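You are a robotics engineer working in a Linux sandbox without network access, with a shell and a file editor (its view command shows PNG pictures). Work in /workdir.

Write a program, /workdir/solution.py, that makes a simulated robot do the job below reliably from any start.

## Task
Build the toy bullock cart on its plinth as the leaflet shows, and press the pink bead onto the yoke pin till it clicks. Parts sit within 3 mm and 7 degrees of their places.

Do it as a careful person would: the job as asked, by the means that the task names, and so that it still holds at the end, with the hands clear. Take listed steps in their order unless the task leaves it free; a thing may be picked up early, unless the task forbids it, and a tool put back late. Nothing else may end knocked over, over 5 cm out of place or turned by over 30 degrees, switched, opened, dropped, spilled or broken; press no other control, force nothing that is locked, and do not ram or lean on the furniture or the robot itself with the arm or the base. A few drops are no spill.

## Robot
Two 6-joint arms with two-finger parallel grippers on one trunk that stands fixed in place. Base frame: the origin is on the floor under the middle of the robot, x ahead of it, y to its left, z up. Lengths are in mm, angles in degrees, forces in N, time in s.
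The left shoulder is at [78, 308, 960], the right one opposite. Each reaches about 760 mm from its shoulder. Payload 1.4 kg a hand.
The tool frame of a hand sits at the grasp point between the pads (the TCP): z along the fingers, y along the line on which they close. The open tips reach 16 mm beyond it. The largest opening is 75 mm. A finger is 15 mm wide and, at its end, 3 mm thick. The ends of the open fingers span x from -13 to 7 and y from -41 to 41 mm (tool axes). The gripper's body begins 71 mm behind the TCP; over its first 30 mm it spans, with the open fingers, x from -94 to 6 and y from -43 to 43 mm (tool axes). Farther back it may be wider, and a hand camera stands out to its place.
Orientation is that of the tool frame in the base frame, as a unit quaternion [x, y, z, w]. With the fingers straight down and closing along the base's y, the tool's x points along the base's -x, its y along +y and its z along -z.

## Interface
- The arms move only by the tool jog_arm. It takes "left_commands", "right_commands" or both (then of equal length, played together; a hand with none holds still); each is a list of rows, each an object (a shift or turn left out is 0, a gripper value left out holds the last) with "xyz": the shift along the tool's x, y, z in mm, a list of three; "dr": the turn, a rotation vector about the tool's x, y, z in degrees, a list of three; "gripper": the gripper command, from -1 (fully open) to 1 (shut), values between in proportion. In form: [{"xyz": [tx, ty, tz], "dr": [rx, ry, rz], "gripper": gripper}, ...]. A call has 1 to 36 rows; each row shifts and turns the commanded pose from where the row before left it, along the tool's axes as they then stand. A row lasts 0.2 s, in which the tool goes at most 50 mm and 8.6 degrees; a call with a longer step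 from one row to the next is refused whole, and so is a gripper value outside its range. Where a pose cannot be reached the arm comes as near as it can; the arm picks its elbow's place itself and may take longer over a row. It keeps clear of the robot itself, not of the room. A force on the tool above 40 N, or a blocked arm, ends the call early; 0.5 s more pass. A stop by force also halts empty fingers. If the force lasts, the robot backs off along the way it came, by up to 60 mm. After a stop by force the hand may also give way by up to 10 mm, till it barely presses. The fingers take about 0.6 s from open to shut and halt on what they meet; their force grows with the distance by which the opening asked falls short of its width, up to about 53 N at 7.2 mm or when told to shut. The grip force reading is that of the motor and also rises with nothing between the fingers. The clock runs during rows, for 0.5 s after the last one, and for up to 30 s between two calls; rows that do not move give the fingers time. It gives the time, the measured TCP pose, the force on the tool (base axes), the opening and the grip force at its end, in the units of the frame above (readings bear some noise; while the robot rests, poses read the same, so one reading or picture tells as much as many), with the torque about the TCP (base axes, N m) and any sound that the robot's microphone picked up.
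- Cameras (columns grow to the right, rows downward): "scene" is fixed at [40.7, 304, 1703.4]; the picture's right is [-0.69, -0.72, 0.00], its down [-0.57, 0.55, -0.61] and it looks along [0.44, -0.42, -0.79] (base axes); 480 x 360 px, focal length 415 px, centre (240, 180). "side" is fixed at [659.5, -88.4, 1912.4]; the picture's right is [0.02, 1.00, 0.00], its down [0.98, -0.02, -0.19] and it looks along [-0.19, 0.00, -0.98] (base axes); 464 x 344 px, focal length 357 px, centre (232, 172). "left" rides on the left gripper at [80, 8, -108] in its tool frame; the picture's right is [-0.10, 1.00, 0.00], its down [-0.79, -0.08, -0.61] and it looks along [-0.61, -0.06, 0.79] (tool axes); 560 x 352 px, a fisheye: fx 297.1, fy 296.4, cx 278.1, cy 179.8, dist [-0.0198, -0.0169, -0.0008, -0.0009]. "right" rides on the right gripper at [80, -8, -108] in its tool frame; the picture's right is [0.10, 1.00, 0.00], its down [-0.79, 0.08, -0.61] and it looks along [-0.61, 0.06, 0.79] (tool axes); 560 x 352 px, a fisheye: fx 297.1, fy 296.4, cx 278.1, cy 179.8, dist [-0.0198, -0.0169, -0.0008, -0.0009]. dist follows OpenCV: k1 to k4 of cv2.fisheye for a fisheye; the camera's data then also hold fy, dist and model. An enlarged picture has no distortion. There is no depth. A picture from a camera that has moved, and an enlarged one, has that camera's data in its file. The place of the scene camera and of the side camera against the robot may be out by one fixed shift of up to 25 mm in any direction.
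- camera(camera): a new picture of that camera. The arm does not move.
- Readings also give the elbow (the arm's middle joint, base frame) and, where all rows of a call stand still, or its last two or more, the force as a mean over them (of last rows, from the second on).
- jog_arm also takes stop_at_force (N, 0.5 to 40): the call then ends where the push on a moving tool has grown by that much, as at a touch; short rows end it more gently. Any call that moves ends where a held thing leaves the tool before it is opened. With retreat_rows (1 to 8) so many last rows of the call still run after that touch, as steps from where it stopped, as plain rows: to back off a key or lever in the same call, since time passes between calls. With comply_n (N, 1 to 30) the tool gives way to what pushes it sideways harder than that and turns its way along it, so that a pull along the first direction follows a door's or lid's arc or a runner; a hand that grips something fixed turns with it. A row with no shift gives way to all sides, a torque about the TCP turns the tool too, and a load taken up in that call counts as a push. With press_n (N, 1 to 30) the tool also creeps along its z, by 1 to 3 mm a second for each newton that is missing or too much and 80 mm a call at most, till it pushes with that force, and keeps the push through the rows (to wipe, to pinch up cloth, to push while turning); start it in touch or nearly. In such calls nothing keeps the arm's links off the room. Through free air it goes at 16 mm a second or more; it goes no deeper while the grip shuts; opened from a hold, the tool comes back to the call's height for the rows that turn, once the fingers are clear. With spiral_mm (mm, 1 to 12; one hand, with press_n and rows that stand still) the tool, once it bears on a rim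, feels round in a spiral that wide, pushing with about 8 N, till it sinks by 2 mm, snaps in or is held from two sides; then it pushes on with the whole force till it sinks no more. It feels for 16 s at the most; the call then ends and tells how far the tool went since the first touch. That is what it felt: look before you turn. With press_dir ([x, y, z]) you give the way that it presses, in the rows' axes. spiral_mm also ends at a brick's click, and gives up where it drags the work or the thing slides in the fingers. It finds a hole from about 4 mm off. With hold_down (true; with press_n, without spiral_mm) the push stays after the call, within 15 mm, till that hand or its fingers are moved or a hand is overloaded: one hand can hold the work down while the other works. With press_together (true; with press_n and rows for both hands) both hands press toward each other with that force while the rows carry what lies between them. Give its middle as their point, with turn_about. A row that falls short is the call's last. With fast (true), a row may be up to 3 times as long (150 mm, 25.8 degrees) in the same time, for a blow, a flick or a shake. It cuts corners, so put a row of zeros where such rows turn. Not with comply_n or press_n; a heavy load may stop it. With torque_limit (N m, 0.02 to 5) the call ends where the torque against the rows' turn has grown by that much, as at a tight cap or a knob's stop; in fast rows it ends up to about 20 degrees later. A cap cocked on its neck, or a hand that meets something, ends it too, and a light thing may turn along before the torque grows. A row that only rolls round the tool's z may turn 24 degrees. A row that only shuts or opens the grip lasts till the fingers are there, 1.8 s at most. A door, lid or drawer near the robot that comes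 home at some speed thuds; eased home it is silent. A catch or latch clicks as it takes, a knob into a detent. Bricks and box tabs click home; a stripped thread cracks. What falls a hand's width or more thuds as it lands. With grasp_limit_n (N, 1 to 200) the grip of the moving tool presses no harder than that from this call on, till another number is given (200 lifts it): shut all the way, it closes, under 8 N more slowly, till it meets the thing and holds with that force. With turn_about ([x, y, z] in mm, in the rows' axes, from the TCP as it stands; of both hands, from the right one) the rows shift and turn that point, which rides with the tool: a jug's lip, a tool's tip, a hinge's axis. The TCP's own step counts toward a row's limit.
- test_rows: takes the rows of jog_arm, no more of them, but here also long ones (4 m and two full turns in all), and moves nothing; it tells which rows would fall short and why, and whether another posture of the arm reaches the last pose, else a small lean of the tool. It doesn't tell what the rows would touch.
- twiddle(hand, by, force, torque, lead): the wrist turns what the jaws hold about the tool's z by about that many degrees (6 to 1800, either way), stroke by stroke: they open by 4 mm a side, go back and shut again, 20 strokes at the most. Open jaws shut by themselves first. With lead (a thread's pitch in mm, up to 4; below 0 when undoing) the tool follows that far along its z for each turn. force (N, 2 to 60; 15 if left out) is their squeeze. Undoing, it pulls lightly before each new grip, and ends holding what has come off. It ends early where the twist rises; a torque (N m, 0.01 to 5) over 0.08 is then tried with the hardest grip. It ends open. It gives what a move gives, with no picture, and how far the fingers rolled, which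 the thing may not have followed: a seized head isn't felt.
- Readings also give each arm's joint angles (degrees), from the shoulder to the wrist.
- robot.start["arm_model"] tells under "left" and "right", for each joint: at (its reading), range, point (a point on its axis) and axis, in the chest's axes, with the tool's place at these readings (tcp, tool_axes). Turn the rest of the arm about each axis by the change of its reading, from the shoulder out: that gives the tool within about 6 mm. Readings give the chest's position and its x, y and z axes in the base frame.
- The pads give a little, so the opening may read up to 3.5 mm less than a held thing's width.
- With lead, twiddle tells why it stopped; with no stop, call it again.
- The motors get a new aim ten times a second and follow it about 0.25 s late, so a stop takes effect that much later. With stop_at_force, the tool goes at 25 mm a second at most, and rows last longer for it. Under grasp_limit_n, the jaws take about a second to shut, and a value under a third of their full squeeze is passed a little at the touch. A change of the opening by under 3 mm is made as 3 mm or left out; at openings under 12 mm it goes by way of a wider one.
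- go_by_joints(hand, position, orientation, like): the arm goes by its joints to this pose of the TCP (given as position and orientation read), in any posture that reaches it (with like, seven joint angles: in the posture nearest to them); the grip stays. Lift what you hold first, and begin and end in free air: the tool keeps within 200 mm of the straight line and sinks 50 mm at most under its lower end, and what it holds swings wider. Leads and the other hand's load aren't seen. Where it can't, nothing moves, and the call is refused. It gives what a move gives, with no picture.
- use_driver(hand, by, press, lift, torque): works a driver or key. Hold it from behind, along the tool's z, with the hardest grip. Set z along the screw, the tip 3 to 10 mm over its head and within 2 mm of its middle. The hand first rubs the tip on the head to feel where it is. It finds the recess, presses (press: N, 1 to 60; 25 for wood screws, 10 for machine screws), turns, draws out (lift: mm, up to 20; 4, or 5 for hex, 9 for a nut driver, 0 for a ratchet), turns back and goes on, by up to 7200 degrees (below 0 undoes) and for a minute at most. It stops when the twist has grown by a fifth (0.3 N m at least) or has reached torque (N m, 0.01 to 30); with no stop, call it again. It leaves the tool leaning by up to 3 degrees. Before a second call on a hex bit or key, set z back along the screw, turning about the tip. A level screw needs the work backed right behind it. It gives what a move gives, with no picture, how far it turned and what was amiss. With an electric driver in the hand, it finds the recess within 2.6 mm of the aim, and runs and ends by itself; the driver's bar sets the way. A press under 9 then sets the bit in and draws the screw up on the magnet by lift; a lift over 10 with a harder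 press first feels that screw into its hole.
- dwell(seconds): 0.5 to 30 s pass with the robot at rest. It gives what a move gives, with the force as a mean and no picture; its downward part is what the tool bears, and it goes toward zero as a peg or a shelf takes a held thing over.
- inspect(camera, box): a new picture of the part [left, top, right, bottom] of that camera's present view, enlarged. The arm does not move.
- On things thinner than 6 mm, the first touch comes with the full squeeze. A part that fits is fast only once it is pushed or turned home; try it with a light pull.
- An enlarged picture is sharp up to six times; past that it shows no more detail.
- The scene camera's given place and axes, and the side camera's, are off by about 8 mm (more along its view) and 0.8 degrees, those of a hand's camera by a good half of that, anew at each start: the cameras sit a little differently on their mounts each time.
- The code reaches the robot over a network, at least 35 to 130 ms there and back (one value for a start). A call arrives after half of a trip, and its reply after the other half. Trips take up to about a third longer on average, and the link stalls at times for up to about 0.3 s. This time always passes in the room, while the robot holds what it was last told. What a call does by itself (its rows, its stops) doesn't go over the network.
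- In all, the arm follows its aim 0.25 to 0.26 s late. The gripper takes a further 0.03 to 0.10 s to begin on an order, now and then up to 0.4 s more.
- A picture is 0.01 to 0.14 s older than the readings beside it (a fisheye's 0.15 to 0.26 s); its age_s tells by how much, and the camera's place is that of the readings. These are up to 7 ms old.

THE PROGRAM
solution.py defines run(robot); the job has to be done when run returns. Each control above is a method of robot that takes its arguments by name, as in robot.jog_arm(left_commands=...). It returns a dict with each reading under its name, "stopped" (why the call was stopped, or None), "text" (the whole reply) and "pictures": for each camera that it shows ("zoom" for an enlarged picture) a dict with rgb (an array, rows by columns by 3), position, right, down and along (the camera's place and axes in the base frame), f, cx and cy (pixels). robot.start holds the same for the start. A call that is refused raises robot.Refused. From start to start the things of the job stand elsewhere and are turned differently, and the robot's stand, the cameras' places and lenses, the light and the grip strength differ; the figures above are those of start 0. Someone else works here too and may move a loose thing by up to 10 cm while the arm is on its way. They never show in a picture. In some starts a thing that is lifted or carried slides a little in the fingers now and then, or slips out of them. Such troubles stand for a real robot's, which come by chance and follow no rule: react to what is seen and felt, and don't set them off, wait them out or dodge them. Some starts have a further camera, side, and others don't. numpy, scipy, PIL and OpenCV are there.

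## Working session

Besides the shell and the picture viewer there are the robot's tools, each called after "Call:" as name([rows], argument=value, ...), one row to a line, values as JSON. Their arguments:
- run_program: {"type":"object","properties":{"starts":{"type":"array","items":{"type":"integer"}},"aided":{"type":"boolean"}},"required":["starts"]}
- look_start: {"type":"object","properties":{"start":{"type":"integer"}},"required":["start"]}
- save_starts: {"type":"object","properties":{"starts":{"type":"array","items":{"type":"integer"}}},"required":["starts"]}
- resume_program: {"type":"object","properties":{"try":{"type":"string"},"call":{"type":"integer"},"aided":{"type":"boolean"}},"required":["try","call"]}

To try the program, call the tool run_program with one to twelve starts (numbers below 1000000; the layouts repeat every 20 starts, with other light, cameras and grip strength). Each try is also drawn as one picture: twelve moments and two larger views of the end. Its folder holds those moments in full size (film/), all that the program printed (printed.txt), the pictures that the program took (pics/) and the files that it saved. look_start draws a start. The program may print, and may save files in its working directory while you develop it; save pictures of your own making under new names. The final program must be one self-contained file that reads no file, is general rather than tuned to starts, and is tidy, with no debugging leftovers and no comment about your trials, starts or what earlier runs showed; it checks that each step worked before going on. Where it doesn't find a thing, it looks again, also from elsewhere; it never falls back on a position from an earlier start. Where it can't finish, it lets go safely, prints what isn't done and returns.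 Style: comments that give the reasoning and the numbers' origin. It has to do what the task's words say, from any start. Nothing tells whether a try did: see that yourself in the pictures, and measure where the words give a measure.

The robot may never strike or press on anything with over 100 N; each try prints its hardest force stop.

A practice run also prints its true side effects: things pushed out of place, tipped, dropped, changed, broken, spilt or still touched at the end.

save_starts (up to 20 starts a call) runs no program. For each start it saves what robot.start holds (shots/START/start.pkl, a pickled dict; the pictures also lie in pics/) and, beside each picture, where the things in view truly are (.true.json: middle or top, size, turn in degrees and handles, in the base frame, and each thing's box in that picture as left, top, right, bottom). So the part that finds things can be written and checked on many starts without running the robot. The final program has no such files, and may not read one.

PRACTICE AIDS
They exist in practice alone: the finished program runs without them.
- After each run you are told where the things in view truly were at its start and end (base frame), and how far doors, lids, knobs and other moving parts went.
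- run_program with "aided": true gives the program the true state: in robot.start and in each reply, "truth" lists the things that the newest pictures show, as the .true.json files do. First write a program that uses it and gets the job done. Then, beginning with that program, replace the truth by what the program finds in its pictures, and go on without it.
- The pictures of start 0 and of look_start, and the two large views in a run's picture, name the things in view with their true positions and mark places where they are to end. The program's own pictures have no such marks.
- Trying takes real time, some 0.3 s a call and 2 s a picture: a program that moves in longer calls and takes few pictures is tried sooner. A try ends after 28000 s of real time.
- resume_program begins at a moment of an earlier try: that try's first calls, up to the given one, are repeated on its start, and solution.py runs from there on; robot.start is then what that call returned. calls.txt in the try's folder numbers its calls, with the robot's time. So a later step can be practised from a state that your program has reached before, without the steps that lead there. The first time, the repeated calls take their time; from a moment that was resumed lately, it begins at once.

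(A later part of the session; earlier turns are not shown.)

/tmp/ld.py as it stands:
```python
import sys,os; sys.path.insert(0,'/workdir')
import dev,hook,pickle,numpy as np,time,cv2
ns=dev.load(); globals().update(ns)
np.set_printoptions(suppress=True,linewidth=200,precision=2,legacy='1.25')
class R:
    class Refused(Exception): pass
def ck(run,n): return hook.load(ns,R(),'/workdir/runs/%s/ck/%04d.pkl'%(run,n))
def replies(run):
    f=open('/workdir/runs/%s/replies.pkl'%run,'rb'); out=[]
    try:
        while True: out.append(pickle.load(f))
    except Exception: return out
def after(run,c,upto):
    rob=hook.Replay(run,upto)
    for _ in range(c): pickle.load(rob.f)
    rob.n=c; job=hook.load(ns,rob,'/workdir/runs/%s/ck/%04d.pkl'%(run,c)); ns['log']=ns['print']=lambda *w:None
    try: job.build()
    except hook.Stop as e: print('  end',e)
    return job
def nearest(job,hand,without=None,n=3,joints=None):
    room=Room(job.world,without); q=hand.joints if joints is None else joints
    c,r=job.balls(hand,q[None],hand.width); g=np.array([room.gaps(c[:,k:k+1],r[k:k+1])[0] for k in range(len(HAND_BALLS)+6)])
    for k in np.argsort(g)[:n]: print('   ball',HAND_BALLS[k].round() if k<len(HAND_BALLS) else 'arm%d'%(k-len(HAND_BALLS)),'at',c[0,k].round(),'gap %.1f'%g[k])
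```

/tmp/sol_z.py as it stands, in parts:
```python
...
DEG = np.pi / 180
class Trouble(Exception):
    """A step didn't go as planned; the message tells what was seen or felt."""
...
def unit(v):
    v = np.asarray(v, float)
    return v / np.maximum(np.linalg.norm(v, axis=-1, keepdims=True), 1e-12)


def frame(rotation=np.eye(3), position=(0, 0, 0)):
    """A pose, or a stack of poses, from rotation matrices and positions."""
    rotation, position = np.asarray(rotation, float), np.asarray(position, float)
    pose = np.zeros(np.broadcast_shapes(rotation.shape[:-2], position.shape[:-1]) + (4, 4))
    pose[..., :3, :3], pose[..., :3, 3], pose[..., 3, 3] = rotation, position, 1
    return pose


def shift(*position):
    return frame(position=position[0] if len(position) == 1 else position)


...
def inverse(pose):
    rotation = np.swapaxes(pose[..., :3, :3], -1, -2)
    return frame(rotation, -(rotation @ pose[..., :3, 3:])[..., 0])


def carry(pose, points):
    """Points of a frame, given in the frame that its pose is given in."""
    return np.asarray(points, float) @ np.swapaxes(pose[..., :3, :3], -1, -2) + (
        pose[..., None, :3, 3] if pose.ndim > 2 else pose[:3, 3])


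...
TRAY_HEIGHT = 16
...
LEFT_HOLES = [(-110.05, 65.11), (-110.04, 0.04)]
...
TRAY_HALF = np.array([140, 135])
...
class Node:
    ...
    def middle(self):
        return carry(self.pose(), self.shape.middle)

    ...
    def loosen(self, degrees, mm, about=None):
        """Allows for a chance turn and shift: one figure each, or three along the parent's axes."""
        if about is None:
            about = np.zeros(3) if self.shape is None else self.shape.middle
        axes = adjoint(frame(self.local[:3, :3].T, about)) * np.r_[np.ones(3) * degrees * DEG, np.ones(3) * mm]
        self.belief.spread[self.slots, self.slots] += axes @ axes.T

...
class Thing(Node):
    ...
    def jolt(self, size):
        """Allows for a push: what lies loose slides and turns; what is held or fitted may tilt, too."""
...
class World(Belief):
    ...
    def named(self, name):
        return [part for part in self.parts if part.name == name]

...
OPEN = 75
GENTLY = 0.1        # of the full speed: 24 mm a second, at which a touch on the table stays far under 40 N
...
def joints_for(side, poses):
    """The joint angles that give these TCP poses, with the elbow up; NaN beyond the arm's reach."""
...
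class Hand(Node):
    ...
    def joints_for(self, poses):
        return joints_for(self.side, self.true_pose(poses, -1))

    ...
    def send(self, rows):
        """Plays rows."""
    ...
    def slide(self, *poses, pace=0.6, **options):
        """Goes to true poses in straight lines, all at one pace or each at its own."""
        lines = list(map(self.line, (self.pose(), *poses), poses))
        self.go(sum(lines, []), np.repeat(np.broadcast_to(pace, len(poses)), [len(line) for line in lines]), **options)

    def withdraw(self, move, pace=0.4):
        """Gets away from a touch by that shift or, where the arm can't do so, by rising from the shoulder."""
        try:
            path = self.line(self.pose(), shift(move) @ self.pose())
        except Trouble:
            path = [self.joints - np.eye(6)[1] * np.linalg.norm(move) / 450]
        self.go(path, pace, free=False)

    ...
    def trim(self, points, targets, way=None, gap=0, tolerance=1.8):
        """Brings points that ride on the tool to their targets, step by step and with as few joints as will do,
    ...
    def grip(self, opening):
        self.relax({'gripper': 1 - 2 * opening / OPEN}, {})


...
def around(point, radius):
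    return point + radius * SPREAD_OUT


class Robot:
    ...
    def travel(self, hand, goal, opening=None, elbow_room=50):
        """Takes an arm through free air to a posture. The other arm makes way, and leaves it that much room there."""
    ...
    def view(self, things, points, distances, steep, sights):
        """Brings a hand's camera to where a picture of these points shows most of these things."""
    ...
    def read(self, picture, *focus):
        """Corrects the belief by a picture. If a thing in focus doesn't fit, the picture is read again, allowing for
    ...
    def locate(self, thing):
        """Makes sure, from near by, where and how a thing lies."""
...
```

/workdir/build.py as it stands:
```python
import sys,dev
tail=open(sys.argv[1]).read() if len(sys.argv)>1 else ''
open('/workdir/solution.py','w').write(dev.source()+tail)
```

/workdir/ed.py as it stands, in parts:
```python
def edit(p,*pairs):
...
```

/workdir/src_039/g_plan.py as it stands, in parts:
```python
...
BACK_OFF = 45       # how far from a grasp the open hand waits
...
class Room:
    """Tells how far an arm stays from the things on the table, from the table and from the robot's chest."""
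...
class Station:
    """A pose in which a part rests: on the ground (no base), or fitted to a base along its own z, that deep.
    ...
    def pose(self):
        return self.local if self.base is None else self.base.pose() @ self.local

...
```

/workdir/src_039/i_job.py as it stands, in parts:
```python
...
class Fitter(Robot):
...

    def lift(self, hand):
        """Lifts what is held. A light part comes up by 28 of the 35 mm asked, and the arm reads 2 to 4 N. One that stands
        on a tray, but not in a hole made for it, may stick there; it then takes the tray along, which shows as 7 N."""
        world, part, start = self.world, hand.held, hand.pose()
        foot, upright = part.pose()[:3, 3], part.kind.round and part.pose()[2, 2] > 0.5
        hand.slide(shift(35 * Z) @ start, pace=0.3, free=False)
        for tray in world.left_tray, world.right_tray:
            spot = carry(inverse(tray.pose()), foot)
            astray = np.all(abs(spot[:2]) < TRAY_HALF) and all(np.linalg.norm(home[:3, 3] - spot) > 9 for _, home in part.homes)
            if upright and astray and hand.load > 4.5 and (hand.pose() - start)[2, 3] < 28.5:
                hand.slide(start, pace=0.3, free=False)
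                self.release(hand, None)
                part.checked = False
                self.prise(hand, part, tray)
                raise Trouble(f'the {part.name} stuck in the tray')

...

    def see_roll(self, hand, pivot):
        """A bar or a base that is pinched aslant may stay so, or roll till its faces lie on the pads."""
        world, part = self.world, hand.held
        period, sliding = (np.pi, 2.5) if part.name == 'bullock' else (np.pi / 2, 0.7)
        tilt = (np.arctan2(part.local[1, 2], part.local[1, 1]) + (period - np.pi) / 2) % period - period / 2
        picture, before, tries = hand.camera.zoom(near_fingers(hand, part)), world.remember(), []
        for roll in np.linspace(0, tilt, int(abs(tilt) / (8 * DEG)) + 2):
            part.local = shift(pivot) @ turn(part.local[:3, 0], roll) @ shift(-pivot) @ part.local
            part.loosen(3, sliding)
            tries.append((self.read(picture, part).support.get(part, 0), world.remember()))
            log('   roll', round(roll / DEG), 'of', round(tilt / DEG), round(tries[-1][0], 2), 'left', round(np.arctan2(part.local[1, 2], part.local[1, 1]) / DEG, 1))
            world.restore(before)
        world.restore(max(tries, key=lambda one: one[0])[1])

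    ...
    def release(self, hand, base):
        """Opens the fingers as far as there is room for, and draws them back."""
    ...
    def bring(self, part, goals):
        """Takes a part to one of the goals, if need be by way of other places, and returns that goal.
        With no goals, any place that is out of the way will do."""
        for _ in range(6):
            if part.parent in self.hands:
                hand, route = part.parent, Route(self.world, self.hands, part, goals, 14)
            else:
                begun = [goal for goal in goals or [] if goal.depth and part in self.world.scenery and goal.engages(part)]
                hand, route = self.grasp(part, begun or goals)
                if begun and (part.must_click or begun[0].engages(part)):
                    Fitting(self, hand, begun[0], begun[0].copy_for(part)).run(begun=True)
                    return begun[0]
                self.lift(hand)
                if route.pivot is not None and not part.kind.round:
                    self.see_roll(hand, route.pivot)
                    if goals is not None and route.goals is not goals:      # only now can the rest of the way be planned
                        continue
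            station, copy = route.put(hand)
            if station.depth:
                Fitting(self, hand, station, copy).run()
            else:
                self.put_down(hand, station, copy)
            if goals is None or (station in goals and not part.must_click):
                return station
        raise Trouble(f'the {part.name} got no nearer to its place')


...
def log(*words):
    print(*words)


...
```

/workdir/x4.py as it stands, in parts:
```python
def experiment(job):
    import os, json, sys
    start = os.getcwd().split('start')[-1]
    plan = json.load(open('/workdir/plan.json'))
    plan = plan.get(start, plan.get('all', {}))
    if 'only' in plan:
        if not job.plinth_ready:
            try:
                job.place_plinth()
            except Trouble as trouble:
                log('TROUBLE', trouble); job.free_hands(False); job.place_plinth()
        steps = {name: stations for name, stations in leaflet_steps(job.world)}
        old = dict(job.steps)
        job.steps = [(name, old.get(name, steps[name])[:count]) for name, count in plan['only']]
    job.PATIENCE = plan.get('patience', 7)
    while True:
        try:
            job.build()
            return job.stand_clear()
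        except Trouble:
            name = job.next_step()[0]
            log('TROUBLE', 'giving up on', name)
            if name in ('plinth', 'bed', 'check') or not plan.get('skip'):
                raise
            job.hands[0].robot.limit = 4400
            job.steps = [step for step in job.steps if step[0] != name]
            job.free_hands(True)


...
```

```bash
cd /workdir && cat src/e_world.py; cat src/h_move.py
```

```text
# ---------------------------------------------------------------- the things of the job

class Kind:
    """A shape with the ways in which it comes to rest, each as its own direction that then points up (it may be put
    down in the first few, the steady ones), its number of equal positions about z, and where it can be pinched.
    The makeshift pinches are good only for bringing it to a better place. A wheel fits in any position,
    but is alike to the fingers only from spoke to spoke."""

    ROUND = 24

    def __init__(self, shape, rests, steady=1, folds=1, pinches=(), yaws=np.arange(0, 360, 15), flips=(0,), makeshifts=(),
                 spokes=ROUND):
        self.shape, self.pinches, self.makeshifts, self.grasps, self.round = shape, pinches, makeshifts, {}, folds == self.ROUND
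        self.copies = np.vstack([turn(Z, np.arange(folds) * 2 * np.pi / folds) @ turn(X, flip * DEG) for flip in flips])
        self.alike = np.arange(len(self.copies)) % (self.ROUND // spokes) == 0
        rests = [inverse(along(up)) if abs(unit(up)[2]) < 1 else turn(X, np.arccos(up[2])) for up in rests]
        turns = [turn(Z, DEG * yaws[:1 if self.round and abs(rest[2, 2]) > 0.999 else None]) @ rest for rest in rests]
        self.turns, self.steady_turns = np.vstack(turns), np.vstack([some[::2] for some in turns[:steady]])


def lying(degrees):
    """The upward direction of a turned part that lies with its top end raised by that angle."""
    return np.cos(degrees * DEG), 0, np.sin(degrees * DEG)


def pinches_round(axis, point, across, cost=0.0):
    """Pinches (point, line of closing, cost) all round a turned stretch."""
    return [(point, turn(axis, angle * DEG)[:3, :3] @ across, cost) for angle in range(0, 180, 15)]


BY_EDGES = 5     # the cost of such a pinch


def bar_pinches(places, height):
    """A bar is best held by two faces; if the arm can't reach so, two opposite edges will do."""
    return [((x, 0, height / 2), (0, np.cos(angle * DEG), np.sin(angle * DEG)), cost + BY_EDGES * (angle % 90 > 0)) for x, cost in places
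            for angle in (0, 90, 12, -12, 22, -22, 32, -32)]


def make_kinds():
    askew, bar, endless, neck = np.arange(-18, 19, 6), [Z, Y, -Y], Kind.ROUND, unit((24.7, 0, 5.1))

    def turned(shape, rests, steady, *heights):
        """A part that lies close by a tray's side can only be taken aslant or, if it is short, by its ends."""
        aslant = [((0, 0, heights[0][0]), (0, np.cos(angle * DEG), side * np.sin(angle * DEG)), BY_EDGES)
                  for side in (1, -1) for angle in (22, 45, 68)]
        by_ends = [(shape.middle * Z, way, BY_EDGES) for way in (Z, -Z) if shape.reach < 20]
        return Kind(shape, rests, steady, endless, [((0, 0, z), Y, cost) for z, cost in heights], makeshifts=aslant + by_ends)

    # Of a bullock that lies far off, the arm may reach only the upper edge of the base, and that only aslant.
    by_base = [((-2, 5.5 * side, 3.3), (0, side * np.sin(angle * DEG), np.cos(angle * DEG)), BY_EDGES + angle / 5)
               for side in (1, -1) for angle in (25, 38, 48, 56)]
    return {
        'leaflet': Kind(leaflet_shape(), [Z], yaws=askew),
        'left tray': Kind(left_tray_shape(), [Z], yaws=askew),
        'right tray': Kind(right_tray_shape(), [Z], yaws=askew),
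        'plinth': Kind(plinth_shape(), [Z], 1, 1, pinches_round(Z, (BED_X + PEG_X, 0, 61), Y), np.arange(0, 360, 10)),
        'bullock': Kind(bullock_shape(), [Z, Y, -Y, (-0.79, 0, 0.62)], 3, 1,
                        [pinch for x in (-24, -12, -3, 8) for pinch in pinches_round(X, (x, 0, BACK), Y, -min(x + 12, 0) / 8)]
                        + pinches_round(neck, (37, 0, 52.9), Y, 4)[::2] + [((x, y, 3.3), Z, 4) for x in (-2, 30) for y in (-6, 6)]
                        + [((x, y, 17), X if y else Y, 4) for x in (19.9, -24) for y in (-7, 0, 7)], makeshifts=by_base),
        'bed': Kind(bed_shape(), [(-0.09, 0, 1), Z, -Z], 1, 1, [((x, 0, DECK / 2), Y, 0) for x in (-20, 20)]
                    + [pinch for y in (-46, 46) for pinch in pinches_round(Y, (0, y, AXLE_Z), X, 3)]),
        # A wheel is held by the faces of its rim; one that lies flat, by a spoke.
        'wheel': Kind(wheel_shape(), [lying(80), lying(-80), X], 2, endless,
                      [(carry(turn(Z, angle * DEG), 37 * X), Z, 0) for angle in (0, 15, 30)]
                      + [(radius * X, Y, 4) for radius in (19, 22, 25)], flips=(0, 180), spokes=8),
        'linchpin': turned(linchpin_shape(), [lying(0), Z, -Z, lying(22)], 1, (9, 0)),
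        'driver': turned(driver_shape(), [lying(0), Z, -Z], 1, (57.5, 0.3), (31, 0), (9, 0.5)),
        'churn': turned(churn_shape(), [lying(-8), Z, -Z, lying(28)], 1, (42.5, 0), (14.5, 0.3)),
        'red stake': turned(stake_shape('red'), [lying(0), Z], 1, (34, 0), (22, 0.2)),
        'yellow stake': turned(stake_shape('yellow'), [lying(0), Z], 1, (34, 0), (22, 0.2)),
        'rail': Kind(rail_shape(), bar, 3, 2, bar_pinches([(0, 0), (10, 0.3), (30, 1)], 8)),
        # Near the yoke's ends the fingers would wedge between a bullock's hump and horns.
        'yoke': Kind(yoke_shape(), bar, 3, 2, bar_pinches([(0, 0), (7, 0), (14, 0)], 6.7), makeshifts=bar_pinches([(42, 1)], 6.7)),
        'bead': turned(bead_shape(), [lying(0), Z, lying(78), -Z], 3, (9.5, 0)),
    }


class Thing(Node):
    def __init__(self, world, name):
        self.kind = world.kinds[name]
        super().__init__(world, name, self.kind.shape)
        self.homes = []         # (tray, pose on it): where such a part is kept
        self.seats = []         # (base, pose on it): where it belongs
        self.checked = True     # false while its pose is only a guess from afar
        self.support = 0.0      # the share of its edges that showed when it was last found
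        self.merit = 0.0        # how well colours and edges matched then: about 1 for a plain match, under 0.4 for a chance one
        self.large = self.shape.reach > 140         # plinth, trays and leaflet, which can only stand flat on the table
        self.good = world.GOOD - 0.08 * (name in ('bullock', 'plinth', 'bed'))      # many of their edges are faint
        self.grips = []         # (hand, grasp): how it has been taken so far
        self.must_click = name == 'bead'        # till the click has been heard

    def jolt(self, size):
        """Allows for a push: what lies loose slides and turns; what is held or fitted may tilt, too."""
        if self.parent is None:
            level = 0.03 if self.large else 0.4
            self.loosen(size * np.array([level, level, 1]) * 150 / (60 + self.shape.reach), size * np.array([2.5, 2.5, level]))
        else:
            self.loosen(2.5 * size, 1.2 * size)


class World(Belief):
    """All things on the table, and how they are found in pictures."""

    def __init__(self):
        super().__init__()
        self.kinds, self.hands = make_kinds(), []
        self.table = Node(self, 'table')
        self.leaflet, self.left_tray, self.right_tray, self.plinth = (
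            Thing(self, name) for name in ('leaflet', 'left tray', 'right tray', 'plinth'))

        left, right, across = self.left_tray, self.right_tray, turn(Z, -90 * DEG)
        self.parts = []
        for name, tray, pose in (
                [('bed', left, shift(BED_AT) @ across)]
                + [('wheel', left, shift(place) @ along(X)) for place in WHEELS_AT]
                + [('red stake' if 0 < k < 5 else 'yellow stake', right, shift(place)) for k, place in enumerate(STAKES_AT)]
                + [('rail', right, shift(place) @ across) for place in RAILS_AT] + [('yoke', right, shift(YOKE_AT) @ across)]):
            self.parts.append(Thing(self, name))
            self.parts[-1].homes = [(tray, pose)]
            self.parts[-1].put(tray, pose, 1.5, np.array([1.2, 1.2, 0.4]))
        self.bed, self.racked = self.parts[0], list(self.parts)
        self.plinth_place, self.plinth_stops = np.eye(4), []        # where it is to stand, and where it may on the way
        for name, tray, holes in (('bullock', None, []), ('bullock', None, []), ('driver', right, RIGHT_HOLES),
                                  ('churn', right, RIGHT_HOLES), ('bead', None, []), ('linchpin', left, LEFT_HOLES),
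                                  ('linchpin', left, LEFT_HOLES)):
            self.parts.append(Thing(self, name))
            self.parts[-1].homes = [(tray, shift(*hole, 0)) for hole in holes]

    def named(self, name):
        return [part for part in self.parts if part.name == name]

    def doubt_all(self):
        """A failure may come from a wrong belief, so the next pictures get more weight against all that could mislead."""
        for hand in self.hands:
            self.spread[hand.slots, hand.slots] += np.diag(np.r_[hand.LASTING / 2, hand.WANDERING / 2] ** 2)
        for thing in self.leaflet, self.left_tray, self.right_tray, self.plinth:
            thing.jolt(1.5)

    def hide(self, thing):
        self.scenery = [other for other in self.scenery if not other.rides_on(thing)]

    def lose(self, thing):
        """A thing that isn't where it was believed to be has no place till it is found again."""
        self.hide(thing)
        thing.hand_over(None)
        thing.checked = False

    def ground(self, points, without=()):
        """The height of what lies under the points: table, tray, plinth or bed."""
        height = np.full(points.shape[:-1], float(TABLE_TOP))
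        for slab, half, top in ((self.left_tray, TRAY_HALF, 0), (self.right_tray, TRAY_HALF, 0), (self.plinth, PLINTH_HALF, SLAB),
                                (self.bed, DECK_HALF, DECK)):
            if slab in self.scenery and slab not in without and (slab is not self.bed or slab.parent is not None):
                height[np.all(abs(carry(inverse(slab.pose()), points)[..., :2]) < half, -1)] = slab.pose()[2, 3] + top
        return height

    def settle(self, shape, poses):
        """The poses, raised or lowered till the shape just touches the ground."""
        points = carry(poses, shape.extremes)
        ground = TABLE_TOP if shape.reach > 140 else self.ground(points)
        return shift((ground - points[..., 2]).max(-1)[..., None] * Z) @ poses

    def overhang(self, thing):
        """How far a loose thing's middle lies beyond all that it could rest on. From one side, a turned part looks
        much the same whether it leans toward the camera or away; only a pose that it can keep is likely."""
        points = carry(thing.pose(), thing.shape.points)
        heights = np.maximum(points[:, 2] - self.ground(points), 0)
        feet = points[heights < heights.min() + 1.5 + 0.15 * thing.shape.reach] - thing.middle()
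        return max(0, -(feet[:, :2] @ unit(SPREAD_OUT[::9, :2]).T).max(0).min()) * (thing.parent is None)

    def on_table(self, points, margins):
        """Whether the points lie over the table, at least that far from its near edge and from its sides."""
        low, high = self.table.shape.points.min(0)[:2] + margins, self.table.shape.points.max(0)[:2] - margins
        points = carry(inverse(self.table.pose()), points)[..., :2]
        return np.all((points > low) & (points < high), -1)

    def see_table(self, pictures):
        """Takes the rectangle round all large blue patches before the robot for the table; its near edge sets the direction."""
        points = []
        for picture in pictures:
            hue = opponent(picture.reduced(2).rgb)[..., 1:]
            blue = cv2.morphologyEx(np.uint8(np.all((hue < (-0.05, -0.07)) & (hue > -0.5), -1)), cv2.MORPH_OPEN, np.ones((5, 5)))
            _, labels, sizes, _ = cv2.connectedComponentsWithStats(blue)
            for label in np.flatnonzero(sizes[1:, 4] > 0.02 * blue.size):
                patch = picture.level_points(2 * np.argwhere(labels == label + 1)[:, ::-1] + 0.5, TABLE_TOP)
                if np.mean(np.all(abs(patch[:, :2] - (600, 0)) < (250, 500), 1)) > 0.1:
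                    points.append(patch)
        points = np.vstack(points)
        points = points[(abs(points[:, 0] - 550) < 350) & (abs(points[:, 1]) < 900)]
        poses = shift(0, -50, TABLE_TOP) @ turn(Z, np.arange(-10, 10, 0.5) * DEG)
        points = carry(inverse(poses), points[ConvexHull(points[:, :2]).vertices])
        best = np.argmax(points[..., 0].min(1))
        (near, right, _), left = points[best].min(0), points[best, :, 1].max()
        self.table.shape = Shape([box('table', (near, near + 900), (right, left), (-1, 0))], 50, 100)
        self.place(self.table, None, poses[best], 0, 0)

    def place(self, thing, parent, local, degrees, mm):
        """Enters a thing as found there, with the parts that are racked on it or fitted to it."""
        thing.put(parent, local, degrees, mm)
        self.hide(thing)
        self.scenery += [thing] + [part for part in self.parts if part is not thing and part.rides_on(thing)]

    def try_out(self, thing, odds, parent, local):
        """Enters a thing at a guessed pose and fits it to the picture. Returns the share of its edges found."""
        picture = odds.picture
        if parent is not None:
            self.place(thing, parent, local, 2, np.array([0.5, 0.5, 0.3]))
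        elif thing.large:
            self.place(thing, None, local, np.array([0.1, 0.1, 8]), np.array([40, 40, 0.1]))
        else:
            # Near the edge of a tray it may well lean on that edge.
            uneven = np.ptp(self.ground(thing.shape.reach * SPREAD_OUT + carry(local, thing.shape.middle))) > 0
            self.place(thing, None, local, np.array([14, 14, 20] if uneven else [4, 4, 20]), np.array([25, 25, 5 if uneven else 1.2]))
        group = [other for other in self.scenery if other.rides_on(thing)]
        pixels = thing.shape.reach * picture.focal / picture.project(thing.middle())[1]
        moved = np.zeros(len(self.spread))
        for size in [size for size in (4, 2) if pixels > 25 * size]:
            moved = self.fit(picture.reduced(size), group, self.spread, moved, [(4, 3, 2.5, 2), (2.5, 2, 1.5)], 150)[0]
        _, self.spread, edges = self.fit(picture, group, self.spread, moved, [(3, 2.5, 2), (2, 1.5, 1.2)], 250)
        return sum(e.support * e.worth.sum() for e in edges) / (sum(e.worth.sum() for e in edges) + 2)

    def find(self, thing, all_odds, allowed, believed=()):
        """Seeks a thing in these pictures, at the allowed points, and enters it if it is there."""
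        shape, guesses = thing.shape, []

        def rest(poses):
            """A turned part that stands upright on a tray has its peg in a hole or over the edge."""
            poses = self.settle(shape, poses)
            if thing.kind.round:
                ground = self.ground(poses[..., :3, 3])
                poses[..., 2, 3] = np.where((poses[..., 2, 2] > 0.999) & (ground > TABLE_TOP), ground, poses[..., 2, 3])
            return poses

        for odds in all_odds:
            for seed in odds.seeds(shape, allowed, 2 if thing.large else 5):
                guesses += [(score, odds, None, pose) for score, pose in odds.best_poses(shape, thing.kind.turns, seed, rest, 3)]
< truncated lines 241-318 >
...0])
                    for joints, up in ((hand.joints, first), (goal, last)) if up or aside or out]
            path = [hand.joints, *np.clip(np.reshape(ends, (-1, 6)), LOWEST - 5 * DEG, HIGHEST), goal]
            joints = np.vstack([np.linspace(a, b, int(abs(b - a).max() / (2 * DEG)) + 2) for a, b in zip(path, path[1:])])
            centres, radii = self.balls(hand, joints, max(opening, hand.width))
            gaps = room.gaps(centres, radii)
            if self.other(hand).held is not None:
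                gaps = np.minimum(gaps, self.gaps_between_arms(hand, joints) - self.APART + Room.FAR)
            # Near its ends a way can't be clearer than they are.
            travel = np.r_[0, np.cumsum(np.linalg.norm(np.diff(centres[:, 0], axis=0), axis=1))]
            needed = np.minimum(np.minimum(gaps[0] + 0.15 * travel, gaps[-1] + 0.15 * (travel[-1] - travel)), Room.FAR) - 4
            if (gaps - needed).min() > best[0]:
                best = (gaps - needed).min(), path[1:], joints
            if best[0] >= 0:
                break
        return best

    def travel(self, hand, goal, opening=None, elbow_room=50):
        """Takes an arm through free air to a posture. The other arm makes way, and leaves it that much room there."""
        if not np.all(np.isfinite(goal)):
            raise Trouble('the place is out of reach')
        _, path, joints = self.way_to(hand, goal, hand.width if opening is None else opening)
        gaps = self.gaps_between_arms(hand, joints)
        if gaps.min() < min(self.APART, gaps[0] - 5) or gaps[-1] < self.APART + elbow_room:
            self.park(self.other(hand))
        hand.shunned.append(goal)       # it stays so unless the arm gets there
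        hand.go(path, opening=opening)
        hand.shunned.pop()

    def park(self, hand):
        """Takes an empty hand out of the way; a part is never carried beyond the table."""
        goal = self.PARKED * (hand.side, 1, 1, 1, 1, 1)
        if hand.held is None and abs(goal - hand.joints).max() > 5 * DEG:
            hand.go(self.way_to(hand, goal, hand.width)[1])

    def viewpoints(self, hand, target, distances, steep, others):
        """For each direction of sight, the handiest posture in which the arm is clear of all else, with its cost."""
        azimuth, down, distance, roll = (grid.ravel() for grid in np.meshgrid(
            np.arange(-180, 180, 15) * DEG, np.arange(12, 90, 11) * DEG, distances, np.arange(0, 360, 30) * DEG, indexing='ij'))
        # The fingers fill one half of the picture, so the target goes into the other half.
        cameras = (shift(target) @ turn(Z, azimuth) @ turn(Y, down + 90 * DEG) @ turn(Z, roll)
                   @ shift(-distance[:, None] * Z) @ turn(X, -(10 + distance / 40) * DEG))
        joints = hand.joints_for(cameras @ inverse(hand.camera.local))
        costs = np.nan_to_num(hand.strain(joints) + ((down / DEG - steep) / 25) ** 2 + (distance - distances[0]) / 150
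                              + 0.6 * np.linalg.norm(joints - hand.joints, axis=-1), nan=np.inf, posinf=np.inf)
        by_roll = costs.reshape(-1, 12)
        usable = np.flatnonzero(by_roll < np.sort(by_roll)[:, 3:4])
        if len(usable) and self.other(hand).held is not None:
            usable = usable[self.gaps_between_arms(hand, joints[usable], others) > self.APART + 5]
        if len(usable):
            usable = usable[Room(self.world).gaps(*self.balls(hand, joints[usable], OPEN)) > 22]
        best = {(azimuth[k], down[k]): k for k in usable[np.argsort(-costs[usable])]}
        return [(costs[k], hand, joints[k]) for k in best.values()]

    def rank_views(self, hands, target, distances, steep, judge=None, sights=(), others=()):
        """Postures of these hands, if empty, in which the camera looks at the target from about that steeply above
        (degrees), best first. The judge tells the cost of what a camera would see; earlier lines of sight are shunned."""
        options = sum((self.viewpoints(hand, target, distances, steep, others) for hand in hands if hand.held is None), [])
        ranked, real = [], self.world.remember()
        for cost, hand, joints in sorted(options, key=lambda option: option[0])[:60]:
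            if cost < min([option[0] for option in ranked], default=np.inf) or len(ranked) < 4:
                hand.stand(joints, OPEN)
                sight = unit(target - hand.camera.pose()[:3, 3])
                cost += sum(5 * np.exp(-(angle_between(sight, other) / (30 * DEG)) ** 2) for other in sights)
                ranked.append((cost + (0 if judge is None else judge(hand.camera)), hand, joints, sight))
                self.world.restore(real)
        return sorted(ranked, key=lambda option: option[0])

    def take_view(self, ranked, sights):
        """Goes to the first of these views to which there is a clear way. Returns its camera, or None."""
        for _, hand, joints, sight in ranked[:8]:
            if self.way_to(hand, joints, OPEN)[0] > -8:
                self.travel(hand, joints, OPEN, 0)
                sights.append(sight)
                return hand.camera

    def view(self, things, points, distances, steep, sights):
        """Brings a hand's camera to where a picture of these points shows most of these things."""
        def judge(camera):
            shown = [min(1, e.worth.sum() / 30) for e in self.world.edges(camera.preview(points), things, 50)]
            return 8 * (1 - sum(shown) / len(things))

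        target = (points.min(0) + points.max(0)) / 2
        return self.take_view(self.rank_views(self.hands, target, distances, steep, judge if things else None, sights), sights)

    def look(self, camera, points, *focus):
        return self.read(camera.zoom(points), *focus)

    def read(self, picture, *focus):
        """Corrects the belief by a picture. If a thing in focus doesn't fit, the picture is read again, allowing for
        a small and then a large jolt. A part near it that fits badly is then set loose, too: knocked askew, it would drag
        its base along. The picture then tells each thing's support."""
        world, camera = self.world, picture.camera
        things = [thing for thing in world.scenery if isinstance(thing, Thing) and (not focus or thing.large or any(
            np.linalg.norm(thing.middle() - other.middle()) < other.shape.reach + 60 for other in focus))]
        things += [finger for hand in self.hands for finger in hand.fingers if camera.hand is not None]
        before, best, strays = world.remember(), -np.inf, []
        for jolt in (0, 1, 3):
            for hand in self.hands:     # the joints have some play even at rest
                hand.wander(0.7 + 12 * jolt ** 2 * (hand is camera.hand or hand.held in focus))
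            for thing in strays:
                thing.jolt(jolt if thing in focus else 3)
            edges = world.track(picture, things)
            support = {e.thing: e.support for e in edges}
            worth = sum(support.get(thing, world.FAIR) for thing in focus) - 0.03 * jolt
            if worth > best:
                best, picture.support, after = worth, support, world.remember()
                picture.edges, picture.jolt = edges, jolt  # DEV
            world.restore(before)
            strays += [thing for thing in dict.fromkeys([*focus, *world.parts]) if thing not in strays
                       and support.get(thing, 1) < thing.good - 0.05 * (jolt > 0)]
            if all(picture.support.get(thing, 1) >= thing.good - 0.07 * (jolt > 0) for thing in focus):
                break
        world.restore(after)
        for thing, support in picture.support.items():
            self.unseen[thing] = (self.unseen[thing] + 1) * (support < 0.33)
        return picture

    def allowed(self, thing):
        """Where a thing can be: the trays stand to either side, the leaflet behind."""
        low, high = {'left tray': ((280, 50), (800, 570)), 'right tray': ((280, -600), (800, -80)), 'plinth': ((230, -350), (800, 300)),
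                     'leaflet': ((680, -500), (1100, 500))}.get(thing.name, ((200, -750), (850, 750)))

        def allowed(points):
            fine = np.all((points[..., :2] > low) & (points[..., :2] < high), -1)
            if not thing.large:
                fine = fine & self.world.on_table(points, (8, 40))
            for place in self.not_at[thing.name]:
                fine = fine & (np.linalg.norm((points - place)[..., :2], axis=-1) > 18)
            return fine
        return allowed

    def seek_in(self, pictures, things):
        """Enters those things that these pictures show. Many a shadow looks a little like a tiny part, so faint
        matches of such parts are only returned, as hunches."""
        world, hunches = self.world, []
        all_odds = [Odds(picture, world.scenery) for picture in pictures]
        for thing in things:
            if thing not in world.scenery and world.find(thing, all_odds, self.allowed(thing)):
                # Of a tray, a look from afar is enough.
                thing.checked = thing.large and thing is not world.plinth
                if thing.large:
                    for picture in pictures:
                        world.track(picture, [other for other in world.scenery if other.rides_on(thing)])
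                elif thing.shape.reach < 20 and thing.merit < 0.48:
                    hunches.append((thing.merit, thing, thing.pose()))
                    world.lose(thing)
        return hunches

    @staticmethod
    def patch(x, y, half_x, half_y):
        return np.array([(x + a, y + b, z) for a in (-half_x, half_x) for b in (-half_y, half_y) for z in (TABLE_TOP, TABLE_TOP + 60)])

    def search(self, things):
        """Seeks whichever of these things have no known place: with the fixed cameras, then from above with a hand.
        What shows plainly nowhere is put where it looked most likely."""
        world, hunches = self.world, []

        def missing():
            return [thing for thing in things if thing not in world.scenery]

        for camera in self.cameras:
            if missing():
                for hand in self.hands:
                    self.park(hand)
                pictures = [self.look(camera, self.patch(520, y, 260, 250)) for y in (-400, -30, 340)]
                wide = camera.zoom(self.patch(620, 0, 400, 700) + 250 * np.outer(np.arange(8) == 7, Z))
                if world.table not in world.scenery:
                    world.see_table(pictures + [wide])
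                    self.seek_in(pictures, [world.left_tray, world.right_tray, world.plinth])
                    self.seek_in([wide], [world.leaflet])
                if camera.name == 'scene':      # the things found so far have corrected the camera's place
                    world.see_table(pictures + [wide])
                hunches += self.seek_in(pictures, things)
        edge = world.table.pose()[0, 3] + world.table.shape.points[:, 0].min()
        places = [np.array([edge + x, y, TABLE_TOP + 20]) for x in (110, 330) for y in (-480, -240, 0, 240, 480)]
        while missing() and places:
            # The search spreads from where the thing was last seen or, at first, from the side where such parts are kept.
            first = missing()[0]
            hint = first.middle() if first.local[:3, 3].any() else (500, 350 if first.name in ('linchpin', 'bead') else -450, TABLE_TOP)
            points = self.patch(*places.pop(np.argmin(np.linalg.norm(np.subtract(places, hint), axis=1)))[:2], 140, 150)
            camera = self.view([], points, (300, 360), 70, [])
            if camera is not None:
                hunches += self.seek_in([self.look(camera, points)], things)
        for _, thing, pose in sorted(hunches, key=lambda hunch: -hunch[0]):
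            if thing not in world.scenery:
                world.place(thing, None, pose, 10, 10)
        return not missing()

    def refind(self, thing, picture, radius):
        """Finds a thing anew near its believed place, however it may lie there."""
        world, place, before = self.world, thing.middle(), self.world.remember()
        end_for_end = shift(thing.shape.middle) @ turn(X, np.pi) @ shift(-thing.shape.middle)
        believed = [(None, thing.pose())] + [(None, thing.pose() @ end_for_end)] * thing.kind.round
        world.hide(thing)
        found = world.find(thing, [Odds(picture, world.scenery)],
                           lambda points: np.linalg.norm((points - place)[..., :2], axis=-1) < radius, believed)
        if not found:
            world.restore(before)
        thing.checked = found
        return found

    def spot(self, camera, thing, points):
        """Whether a thing shows about where it is believed to be; in doubt it is sought anew around there."""
        picture = self.look(camera, points, thing)
        thing.support = picture.support.get(thing, 0)
        return (thing.support >= thing.good and self.world.overhang(thing) < 4) or self.refind(thing, picture, 20 + thing.shape.reach / 2)

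    def inspect_closely(self, thing):
        """Whether the thing is near its believed place. One clear view is enough, or two poor ones that agree;
        a wider picture only tells where to look next."""
        sights, places, reach = [], [], thing.shape.reach
        thing.jolt(1 if thing.large else 4)
        for _ in range(4):
            points = around(thing.middle(), reach + 40)
            camera = self.view([thing], points, reach + np.array([170, 240, 320]), 70 if thing.parent is None else 50, sights)
            if camera is None:
                break
            if self.spot(camera, thing, points) if thing.large else self.refind(thing, self.look(camera, points), 45):
                if any(np.linalg.norm(thing.middle() - place) < 5 for place in places) and thing.support > thing.good - 0.12:
                    return True
                if thing.support > thing.good - 0.03 and (reach > 20 or thing.merit > 0.26):
                    return True
                places.append(thing.middle())
            elif not (self.refind(thing, self.look(camera, around(thing.middle(), reach + 120)), 150)
                      or places or (thing.parent is not None and len(sights) < 2)):
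                break
        return False

    def locate(self, thing):
        """Makes sure, from near by, where and how a thing lies."""
        if isinstance(thing.parent, Thing):
            self.locate(thing.parent)
        for _ in range(5):
            if thing in self.world.scenery and thing.checked:
                return
            if not self.search([thing]):
                break
            thing.checked = self.inspect_closely(thing)
            if not thing.checked:
                self.not_at[thing.name].append(thing.middle())
                self.world.lose(thing)
        self.not_at[thing.name] = []
        if not (thing in self.world.scenery and thing.checked):
            raise Trouble(f'the {thing.name} is nowhere to be seen')
```

```bash
cd /workdir && cat > /tmp/e40.py <<'EOF'
import sys; sys.path.insert(0,'/workdir')
from ed import edit
edit('i', ("    def lift(self, hand):", "    def see_roll(self, hand, pivot):", '''    def astray(self, part):
        """Whether this is a linchpin that stands on the left tray, but not in one of the holes made for it."""
        local = inverse(self.world.left_tray.pose()) @ part.pose()
        return (part.name == 'linchpin' and local[2, 2] > 0.7 and np.all(abs(local[:2, 3]) < TRAY_HALF)
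                and np.linalg.norm(LEFT_HOLES - local[:2, 3], axis=1).min() > 9)

    def lift(self, hand):
        """Lifts what is held. A light part comes up by 28 of the 35 mm asked, and the arm reads 2 to 4 N. A linchpin
        that is astray may stick in the tray; it then slips from the fingers or takes the tray along, which shows as 7 N."""
        part, start = hand.held, hand.pose()
        part.stuck = self.astray(part)
        hand.slide(shift(35 * Z) @ start, pace=0.3, free=False)
        part.stuck = part.stuck and hand.load > 4.5 and (hand.pose() - start)[2, 3] < 28.5
        if part.stuck:
            hand.slide(start, pace=0.3, free=False)
            self.release(hand, None)
            part.checked = False
            raise Trouble(f'the {part.name} sticks in the tray')

    def lever(self, pin, way, side):
        """The tool's pose and the width with one finger behind a pin's head and the other on the table, beside the tray's
        edge that lies that way. The first one's tip is then 8 mm over the tray, and the head in the middle of its pad."""
        tray = self.world.left_tray.pose()
        local = inverse(tray) @ pin.pose()
        distance = TRAY_HALF @ abs(way[:2]) - local[:3, 3] @ way
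        foot = local[:3, 3] * (1, 1, 0) + distance * way - TRAY_HEIGHT * Z
        across = unit((TRAY_HEIGHT + 7) * Z - (distance + 11) * way)
        down, width = np.cross(across, np.cross(Z, way)), np.max((carry(local, pin.shape.points) - foot) @ across)
        axes = np.c_[np.cross(side * across, down), side * across, down]
        return tray @ frame(axes, foot + width / 2 * across) @ shift(3, 0, -16), width

    def prise(self, pin):
        """Frees a pin that sticks: a squeeze against the tray's edge tips the head over its shoulder, which levers the peg
        out. The edges within the fingers' span take turns."""
        tray, levers = self.world.left_tray, list(itertools.product((-X, -Y, Y, X), (1, -1)))
        tried = np.zeros(len(levers))

        def look(camera, jolt):
            pin.loosen(4 * jolt, jolt)
            tray.jolt(jolt)
            self.look(camera, around(pin.middle(), 80), pin, tray)

        def tool(gap):
            return self.lever(pin, *levers[best])[0] @ shift(-gap * Z)

        for _ in range(4):
            self.locate(pin)
            look(self.view([pin], around(pin.middle(), 80), (220, 300), 65, []) or self.cameras[0], 3)
            if not self.astray(pin):
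                break
            tools, widths = map(np.array, zip(*[self.lever(pin, *lever) for lever in levers]))
            costs = Room(self.world, pin).costs(self.hands, tools @ shift(-9 * Z), widths + 14, Station(None, pin.pose()), graze=4)
            costs = np.where(widths + 10 < OPEN, costs + widths / 3 + 3 * tried, np.inf)
            log('   prise', costs.round(1).tolist(), widths.round())
            if costs.min() == np.inf:
                break
            number, best = np.unravel_index(costs.argmin(), costs.shape)
            hand, width, pin.checked = self.hands[number], widths[best], False
            tried[np.arange(len(levers)) // 2 == best // 2] += 1
            self.travel(hand, hand.joints_for(tool(BACK_OFF)), min(width + 14, OPEN))
            for gap, pace in (22, 0.3), (9, GENTLY):
                look(hand.camera, 0.5)
                hand.slide(tool(gap), pace=pace, free=False)
            look(hand.camera, 0.5)
            hand.trim(np.zeros((1, 3)), tool(7)[None, :3, 3], tolerance=1.2)
            hand.grip(width + 6)
            hand.slide(tool(-4), pace=GENTLY, free=False)
            look(hand.camera, 0.5)  # DEV
            for opening in width - np.array([3, 8, 13, 18, 23]):        # in steps, lest the pin be flung
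                hand.send([{'gripper': 1 - 2 * max(opening, 13) / OPEN}, {}])
                look(hand.camera, 2)  # DEV
            hand.grip(min(width + 14, OPEN))
            hand.withdraw(-BACK_OFF * hand.pose()[:3, 2])
        pin.stuck = False

'''),
("""            else:
                begun = [goal""", """            else:
                if part.stuck:
                    self.prise(part)
                begun = [goal"""))
edit('e', ("        self.must_click = name == 'bead'", "        self.stuck = False      # whether it has failed to come out of its tray\n        self.must_click = name == 'bead'"))
edit('x4.py', ("    job.PATIENCE =", "    for p in job.world.parts: p.__dict__.setdefault('stuck', False)\n    job.PATIENCE ="))
EOF
python /tmp/e40.py; cat ed.py; grep -n "def costs" -A22 src/g_plan.py; grep -n "def crowding" -A25 src/g_plan.py; sed -n '/def see_roll/,+2p' src/i_job.py; grep -n "def lift" -B8 src/i_job.py
```

```text
def edit(p,*pairs):
    p=p if '/' in p or p.endswith('.py') else [f for f in __import__('glob').glob('/workdir/src/%s*.py'%p)][0]
    s=open(p).read()
    for pair in pairs:
        if len(pair)==3:
            a,z,b=pair; assert s.count(a)==1,(p,a,s.count(a)); i=s.index(a); j=s.index(z,i+1) if z else len(s); s=s[:i]+b+s[j:]
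        else:
            a,b=pair; assert s.count(a)==1,(p,a,s.count(a)); s=s.replace(a,b)
    open(p,'w').write(s)
130:    def costs(self, hands, tools, openings, station, **options):
131-        """The cost, by hand and pose, of taking or leaving a part with the tool at these poses."""
132-        costs = np.array([awkwardness(hand, tools, station.lift(), station.upright) for hand in hands])
133-        for hand, own in zip(hands, costs):
134-            these = np.flatnonzero(np.isfinite(own))
135-            balls = np.hstack([forearm_balls(hand.side, hand.joints_for(tools[these] @ shift(-back * Z))) for back in (0, BACK_OFF)])
136-            gaps = self.gaps(balls[:, :9], np.full(9, LIMB_RADIUS), 25)
137-            own[these] += np.where(gaps > 3, 10 * (1 - gaps / 25) ** 2, np.inf)
138-        these = np.isfinite(costs).any(0)
139-        costs[:, these] += self.crowding(shift(station.drop * Z) @ tools[these], openings[these], station.lift(), **options)
140-        return costs
141-
142-
143-def awkwardness(hand, tools, lift, upright):
144-    """The cost of the tool's lean, and of the arm's postures as it comes to each of these poses and leaves it.
145-    Beyond 55 degrees of lean, one finger lies over the part, and the arm's sag makes it drag there."""
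146-    lifts, costs = np.broadcast_to(lift, tools.shape[:-2] + (3,)), hand.strain(hand.joints_for(tools))
147-    these = np.isfinite(costs) & (tools[..., 2, 2] < 0.1)
148-    tools, costs[~these] = tools[these], np.inf
149-    ends = np.array([tools @ shift(-BACK_OFF * Z), shift(lifts[these]) @ tools])
150-    ends = hand.strain(hand.joints_for(ends)) + 8 * np.maximum(1 - body_gaps(carry(ends, OUTERMOST[:, :3]), OUTERMOST[:, 3]) / 18, 0) ** 2
151-    lean = angle_between(tools[:, :3, 2], -Z) / DEG
152-    costs[these] = np.maximum(costs[these], ends.max(0)) + upright * (lean / 45) ** 2 + (np.maximum(lean - 55, 0) / 6) ** 2
--
338:        def costs(number):
339-            station, exact = self.stations[number], number in self.exact
340-            if (number, exact) not in known:
341-                openings = np.full(len(tools), self.opening(hand.width + 1, station))
342-                known[number, exact] = self.room.costs([hand], station.pose() @ tools, openings, station, graze=4, exact=exact)[0]
343-            return known[number, exact]
344-
345-        number, cost = self.best(lambda _: np.array([costs(number).min() for number in range(len(self.stations))]))
346-        if cost < np.inf:
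347-            return self.stations[number], self.part.kind.copies[costs(number).argmin()]
348-        # It is held so awkwardly that it can only be let go just above a free place, however it may then fall.
349-        for station in self.spots(turn(Z, np.arange(-60, 61, 30) * DEG) @ frame(self.part.pose()[:3, :3])):
350-            for height in (0, 6, 14) * (not station.depth):
351-                tool = shift(height * Z) @ station.pose() @ inverse(self.part.local)
352-                if self.room.costs([hand], tool[None], np.array([hand.width + 8]), station, graze=4)[0, 0] < np.inf:
353-                    return Station(None, shift(height * Z) @ station.pose()), np.eye(4)
354-        raise Trouble(f'there is no place for the {self.part.name} as it is held')
118:    def crowding(self, tools, openings, lift, graze=1.5, exact=True):
119-        """The cost of tight room for the hand at each of these poses: the open hand comes or goes along its z, the part
120-        along the lift. The arm is soft, so it may graze things by a little. If not exact, only the ground counts."""
121-        centres, radii = hand_balls(tools, openings), HAND_BALLS[:, 3]
122-        back, costs = -BACK_OFF * tools[:, None, :3, 2], np.zeros(len(tools))
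123-        for move, weight, few in ((0 * back, 4, 1), (0.3 * back, 1, 3), (back, 1, 5), (0 * back + lift, 1, 3))[:4 if exact else 1]:
124-            keep, these = np.isfinite(costs), (radii > 10) | (np.arange(len(radii)) % few == 0)
125-            moved = centres[keep][:, these] + move[keep]
126-            gaps = self.gaps(moved, radii[these], 8) if exact else (moved[..., 2] - self.world.ground(moved) - radii[these]).min(1, initial=8)
127-            costs[keep] += np.where(gaps > -graze, weight * (np.exp(-gaps / 3) - np.exp(-8 / 3)), np.inf)
128-        return costs
129-
130-    def costs(self, hands, tools, openings, station, **options):
131-        """The cost, by hand and pose, of taking or leaving a part with the tool at these poses."""
132-        costs = np.array([awkwardness(hand, tools, station.lift(), station.upright) for hand in hands])
133-        for hand, own in zip(hands, costs):
134-            these = np.flatnonzero(np.isfinite(own))
135-            balls = np.hstack([forearm_balls(hand.side, hand.joints_for(tools[these] @ shift(-back * Z))) for back in (0, BACK_OFF)])
136-            gaps = self.gaps(balls[:, :9], np.full(9, LIMB_RADIUS), 25)
137-            own[these] += np.where(gaps > 3, 10 * (1 - gaps / 25) ** 2, np.inf)
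138-        these = np.isfinite(costs).any(0)
139-        costs[:, these] += self.crowding(shift(station.drop * Z) @ tools[these], openings[these], station.lift(), **options)
140-        return costs
141-
142-
143-def awkwardness(hand, tools, lift, upright):
    def see_roll(self, hand, pivot):
        """A bar or a base that is pinched aslant may stay so, or roll till its faces lie on the pads."""
        world, part = self.world, hand.held
374-        return hand, route
375-
376-    def astray(self, part):
377-        """Whether this is a linchpin that stands on the left tray, but not in one of the holes made for it."""
378-        local = inverse(self.world.left_tray.pose()) @ part.pose()
379-        return (part.name == 'linchpin' and local[2, 2] > 0.7 and np.all(abs(local[:2, 3]) < TRAY_HALF)
380-                and np.linalg.norm(LEFT_HOLES - local[:2, 3], axis=1).min() > 9)
381-
382:    def lift(self, hand):
```

```bash
cd /workdir && echo '{"all":{"patience":3,"skip":1,"only":[["bullock",2],["bed",1],["wheel",2],["linchpin",2]]}}' > plan.json && python build.py x4.py && cat > /tmp/t1.py <<'EOF'
exec(open('/tmp/ld.py').read())
job=ck('035_start81',270); w=job.world
pin=[p for p in w.named('linchpin') if p.middle()[2]>758][0]
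print(job.astray(pin),[job.astray(p) for p in w.parts])
levers=list(itertools.product((-X, -Y, Y, X), (1, -1)))
tools,widths=map(np.array,zip(*[job.lever(pin,*l) for l in levers]))
costs = Room(w, pin).costs(job.hands, tools @ shift(-9 * Z), widths + 14, Station(None, pin.pose()), graze=4)
print(costs,widths)
T=inverse(w.left_tray.pose())
for t,wd in list(zip(tools,widths))[:4]:
    print((T@t)[:3,2],carry(T@t,np.array([[0,wd/2,16],[0,-wd/2,16]])), carry(inverse(t)@pin.pose(),np.array([0,0,14.])),(job.hands[0].joints_for(t)/DEG))
print(carry(T,pin.pose()[:3,3]))
EOF
python /tmp/t1.py
```

```text
True [False, False, False, False, False, False, False, False, False, False, False, False, False, False, False, False, False, False, True]
[[1.07 1.97 1.99  inf  inf 0.29  inf  inf]
 [ inf  inf  inf  inf  inf  inf  inf  inf]] [ 55.63  55.63  58.18  58.18 234.21 234.21 247.06 247.06]
[ 0.4   0.   -0.92] [[ -89.04  -88.52    6.33]
 [-140.    -88.52  -16.  ]] [-2.85 22.46  2.33] [-28.94  30.51 126.14   0.32  14.74  61.94]
[ 0.4   0.   -0.92] [[-140.    -94.52  -16.  ]
 [ -89.04  -94.52    6.33]] [ -3.15 -22.46   2.33] [ -15.48   25.17  135.81   -6.62    9.17 -105.53]
[ 0.    0.39 -0.92] [[-101.52  -81.4     6.63]
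 [-101.52 -135.    -16.  ]] [-2.09 23.82  2.85] [-25.49  60.04  65.45  63.45  22.81 -30.4 ]
[ 0.    0.39 -0.92] [[ -95.52 -135.    -16.  ]
 [ -95.52  -81.4     6.63]] [ -3.91 -23.82   2.85] [-30.94  46.54  93.39  51.21  21.86 143.79]
[-98.52 -91.52   2.73]
```

Call:
resume_program(try="035_start81", call=270, aided=true)

```text
start 81: the program ran to its end; ended at 622 s after 76 calls; force stops 2, the hardest at 40 N; side effects: none; picture: runs/040_start81/film.png
truly, at the start (base frame, mm): cart plinth middle [547.0, -51.0, 777.0], turned -168.0 degrees; brass linchpin middle [442.0, 191.0, 761.0], turned -16.0 degrees; cart side rail middle [550.0, -269.0, 768.0], turned -85.0 degrees; cart wheel middle [492.0, 226.0, 785.0], turned -86.0 degrees; cart wheel middle [484.0, 351.0, 785.0], turned -86.0 degrees; brass linchpin middle [537.0, 113.0, 755.0], turned -44.0 degrees; cart side rail middle [595.0, -265.0, 768.0], turned -85.0 degrees; red cart stake middle [446.0, -286.0, 777.0], turned 95.0 degrees; wooden bullock middle [702.0, -401.0, 798.0], turned -39.0 degrees; yellow cart stake middle [442.0, -236.0, 777.0], turned 95.0 degrees; red cart stake middle [450.0, -336.0, 777.0], turned 95.0 degrees; red cart stake middle [491.0, -232.0, 777.0], turned 95.0 degrees; cart bed middle [603.0, 296.0, 782.0], turned -86.0 degrees; yellow cart stake middle [500.0, -331.0, 777.0], turned 95.0 degrees; red cart stake middle [496.0, -282.0, 777.0], turned 95.0 degrees; toy milk churn middle [349.0, -358.0, 752.0], turned 55.0 degrees
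truly, at the end (base frame, mm): cart plinth middle [415.0, -64.0, 777.0], turned -85.0 degrees; cart side rail middle [550.0, -269.0, 768.0], turned -85.0 degrees; cart wheel middle [449.0, 11.0, 799.0], turned 95.0 degrees; cart wheel middle [367.0, 3.0, 799.0], turned 96.0 degrees; brass linchpin middle [537.0, 113.0, 755.0], turned -44.0 degrees; cart side rail middle [595.0, -265.0, 768.0], turned -85.0 degrees; red cart stake middle [446.0, -286.0, 777.0], turned 95.0 degrees; wooden bullock middle [460.0, -140.0, 792.0], turned -84.0 degrees; yellow cart stake middle [442.0, -236.0, 777.0], turned 95.0 degrees; red cart stake middle [450.0, -336.0, 777.0], turned 95.0 degrees; red cart stake middle [491.0, -232.0, 777.0], turned 95.0 degrees; cart bed middle [413.0, -49.0, 812.0], turned -85.0 degrees; yellow cart stake middle [500.0, -331.0, 777.0], turned 95.0 degrees; red cart stake middle [496.0, -282.0, 777.0], turned 95.0 degrees; toy milk churn middle [349.0, -358.0, 752.0], turned 55.0 degrees; wooden bullock middle [385.0, -146.0, 792.0], turned -85.0 degrees
288 the linchpin slipped out of the left hand
315 a move of the left arm ended early: stopped in row 2 (left hand): the force on the tool passed its limit at 40 N (the readings are from after the stop); the commanded pose is now the measured one
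341 a move of the left arm ended early: stopped in row 2 (left hand): the force on the tool passed its limit at 40 N (the readings are from after the stop); the commanded pose is now the measured one
341 giving up on linchpin
DONE fitted 5 calls 346 t 622
```

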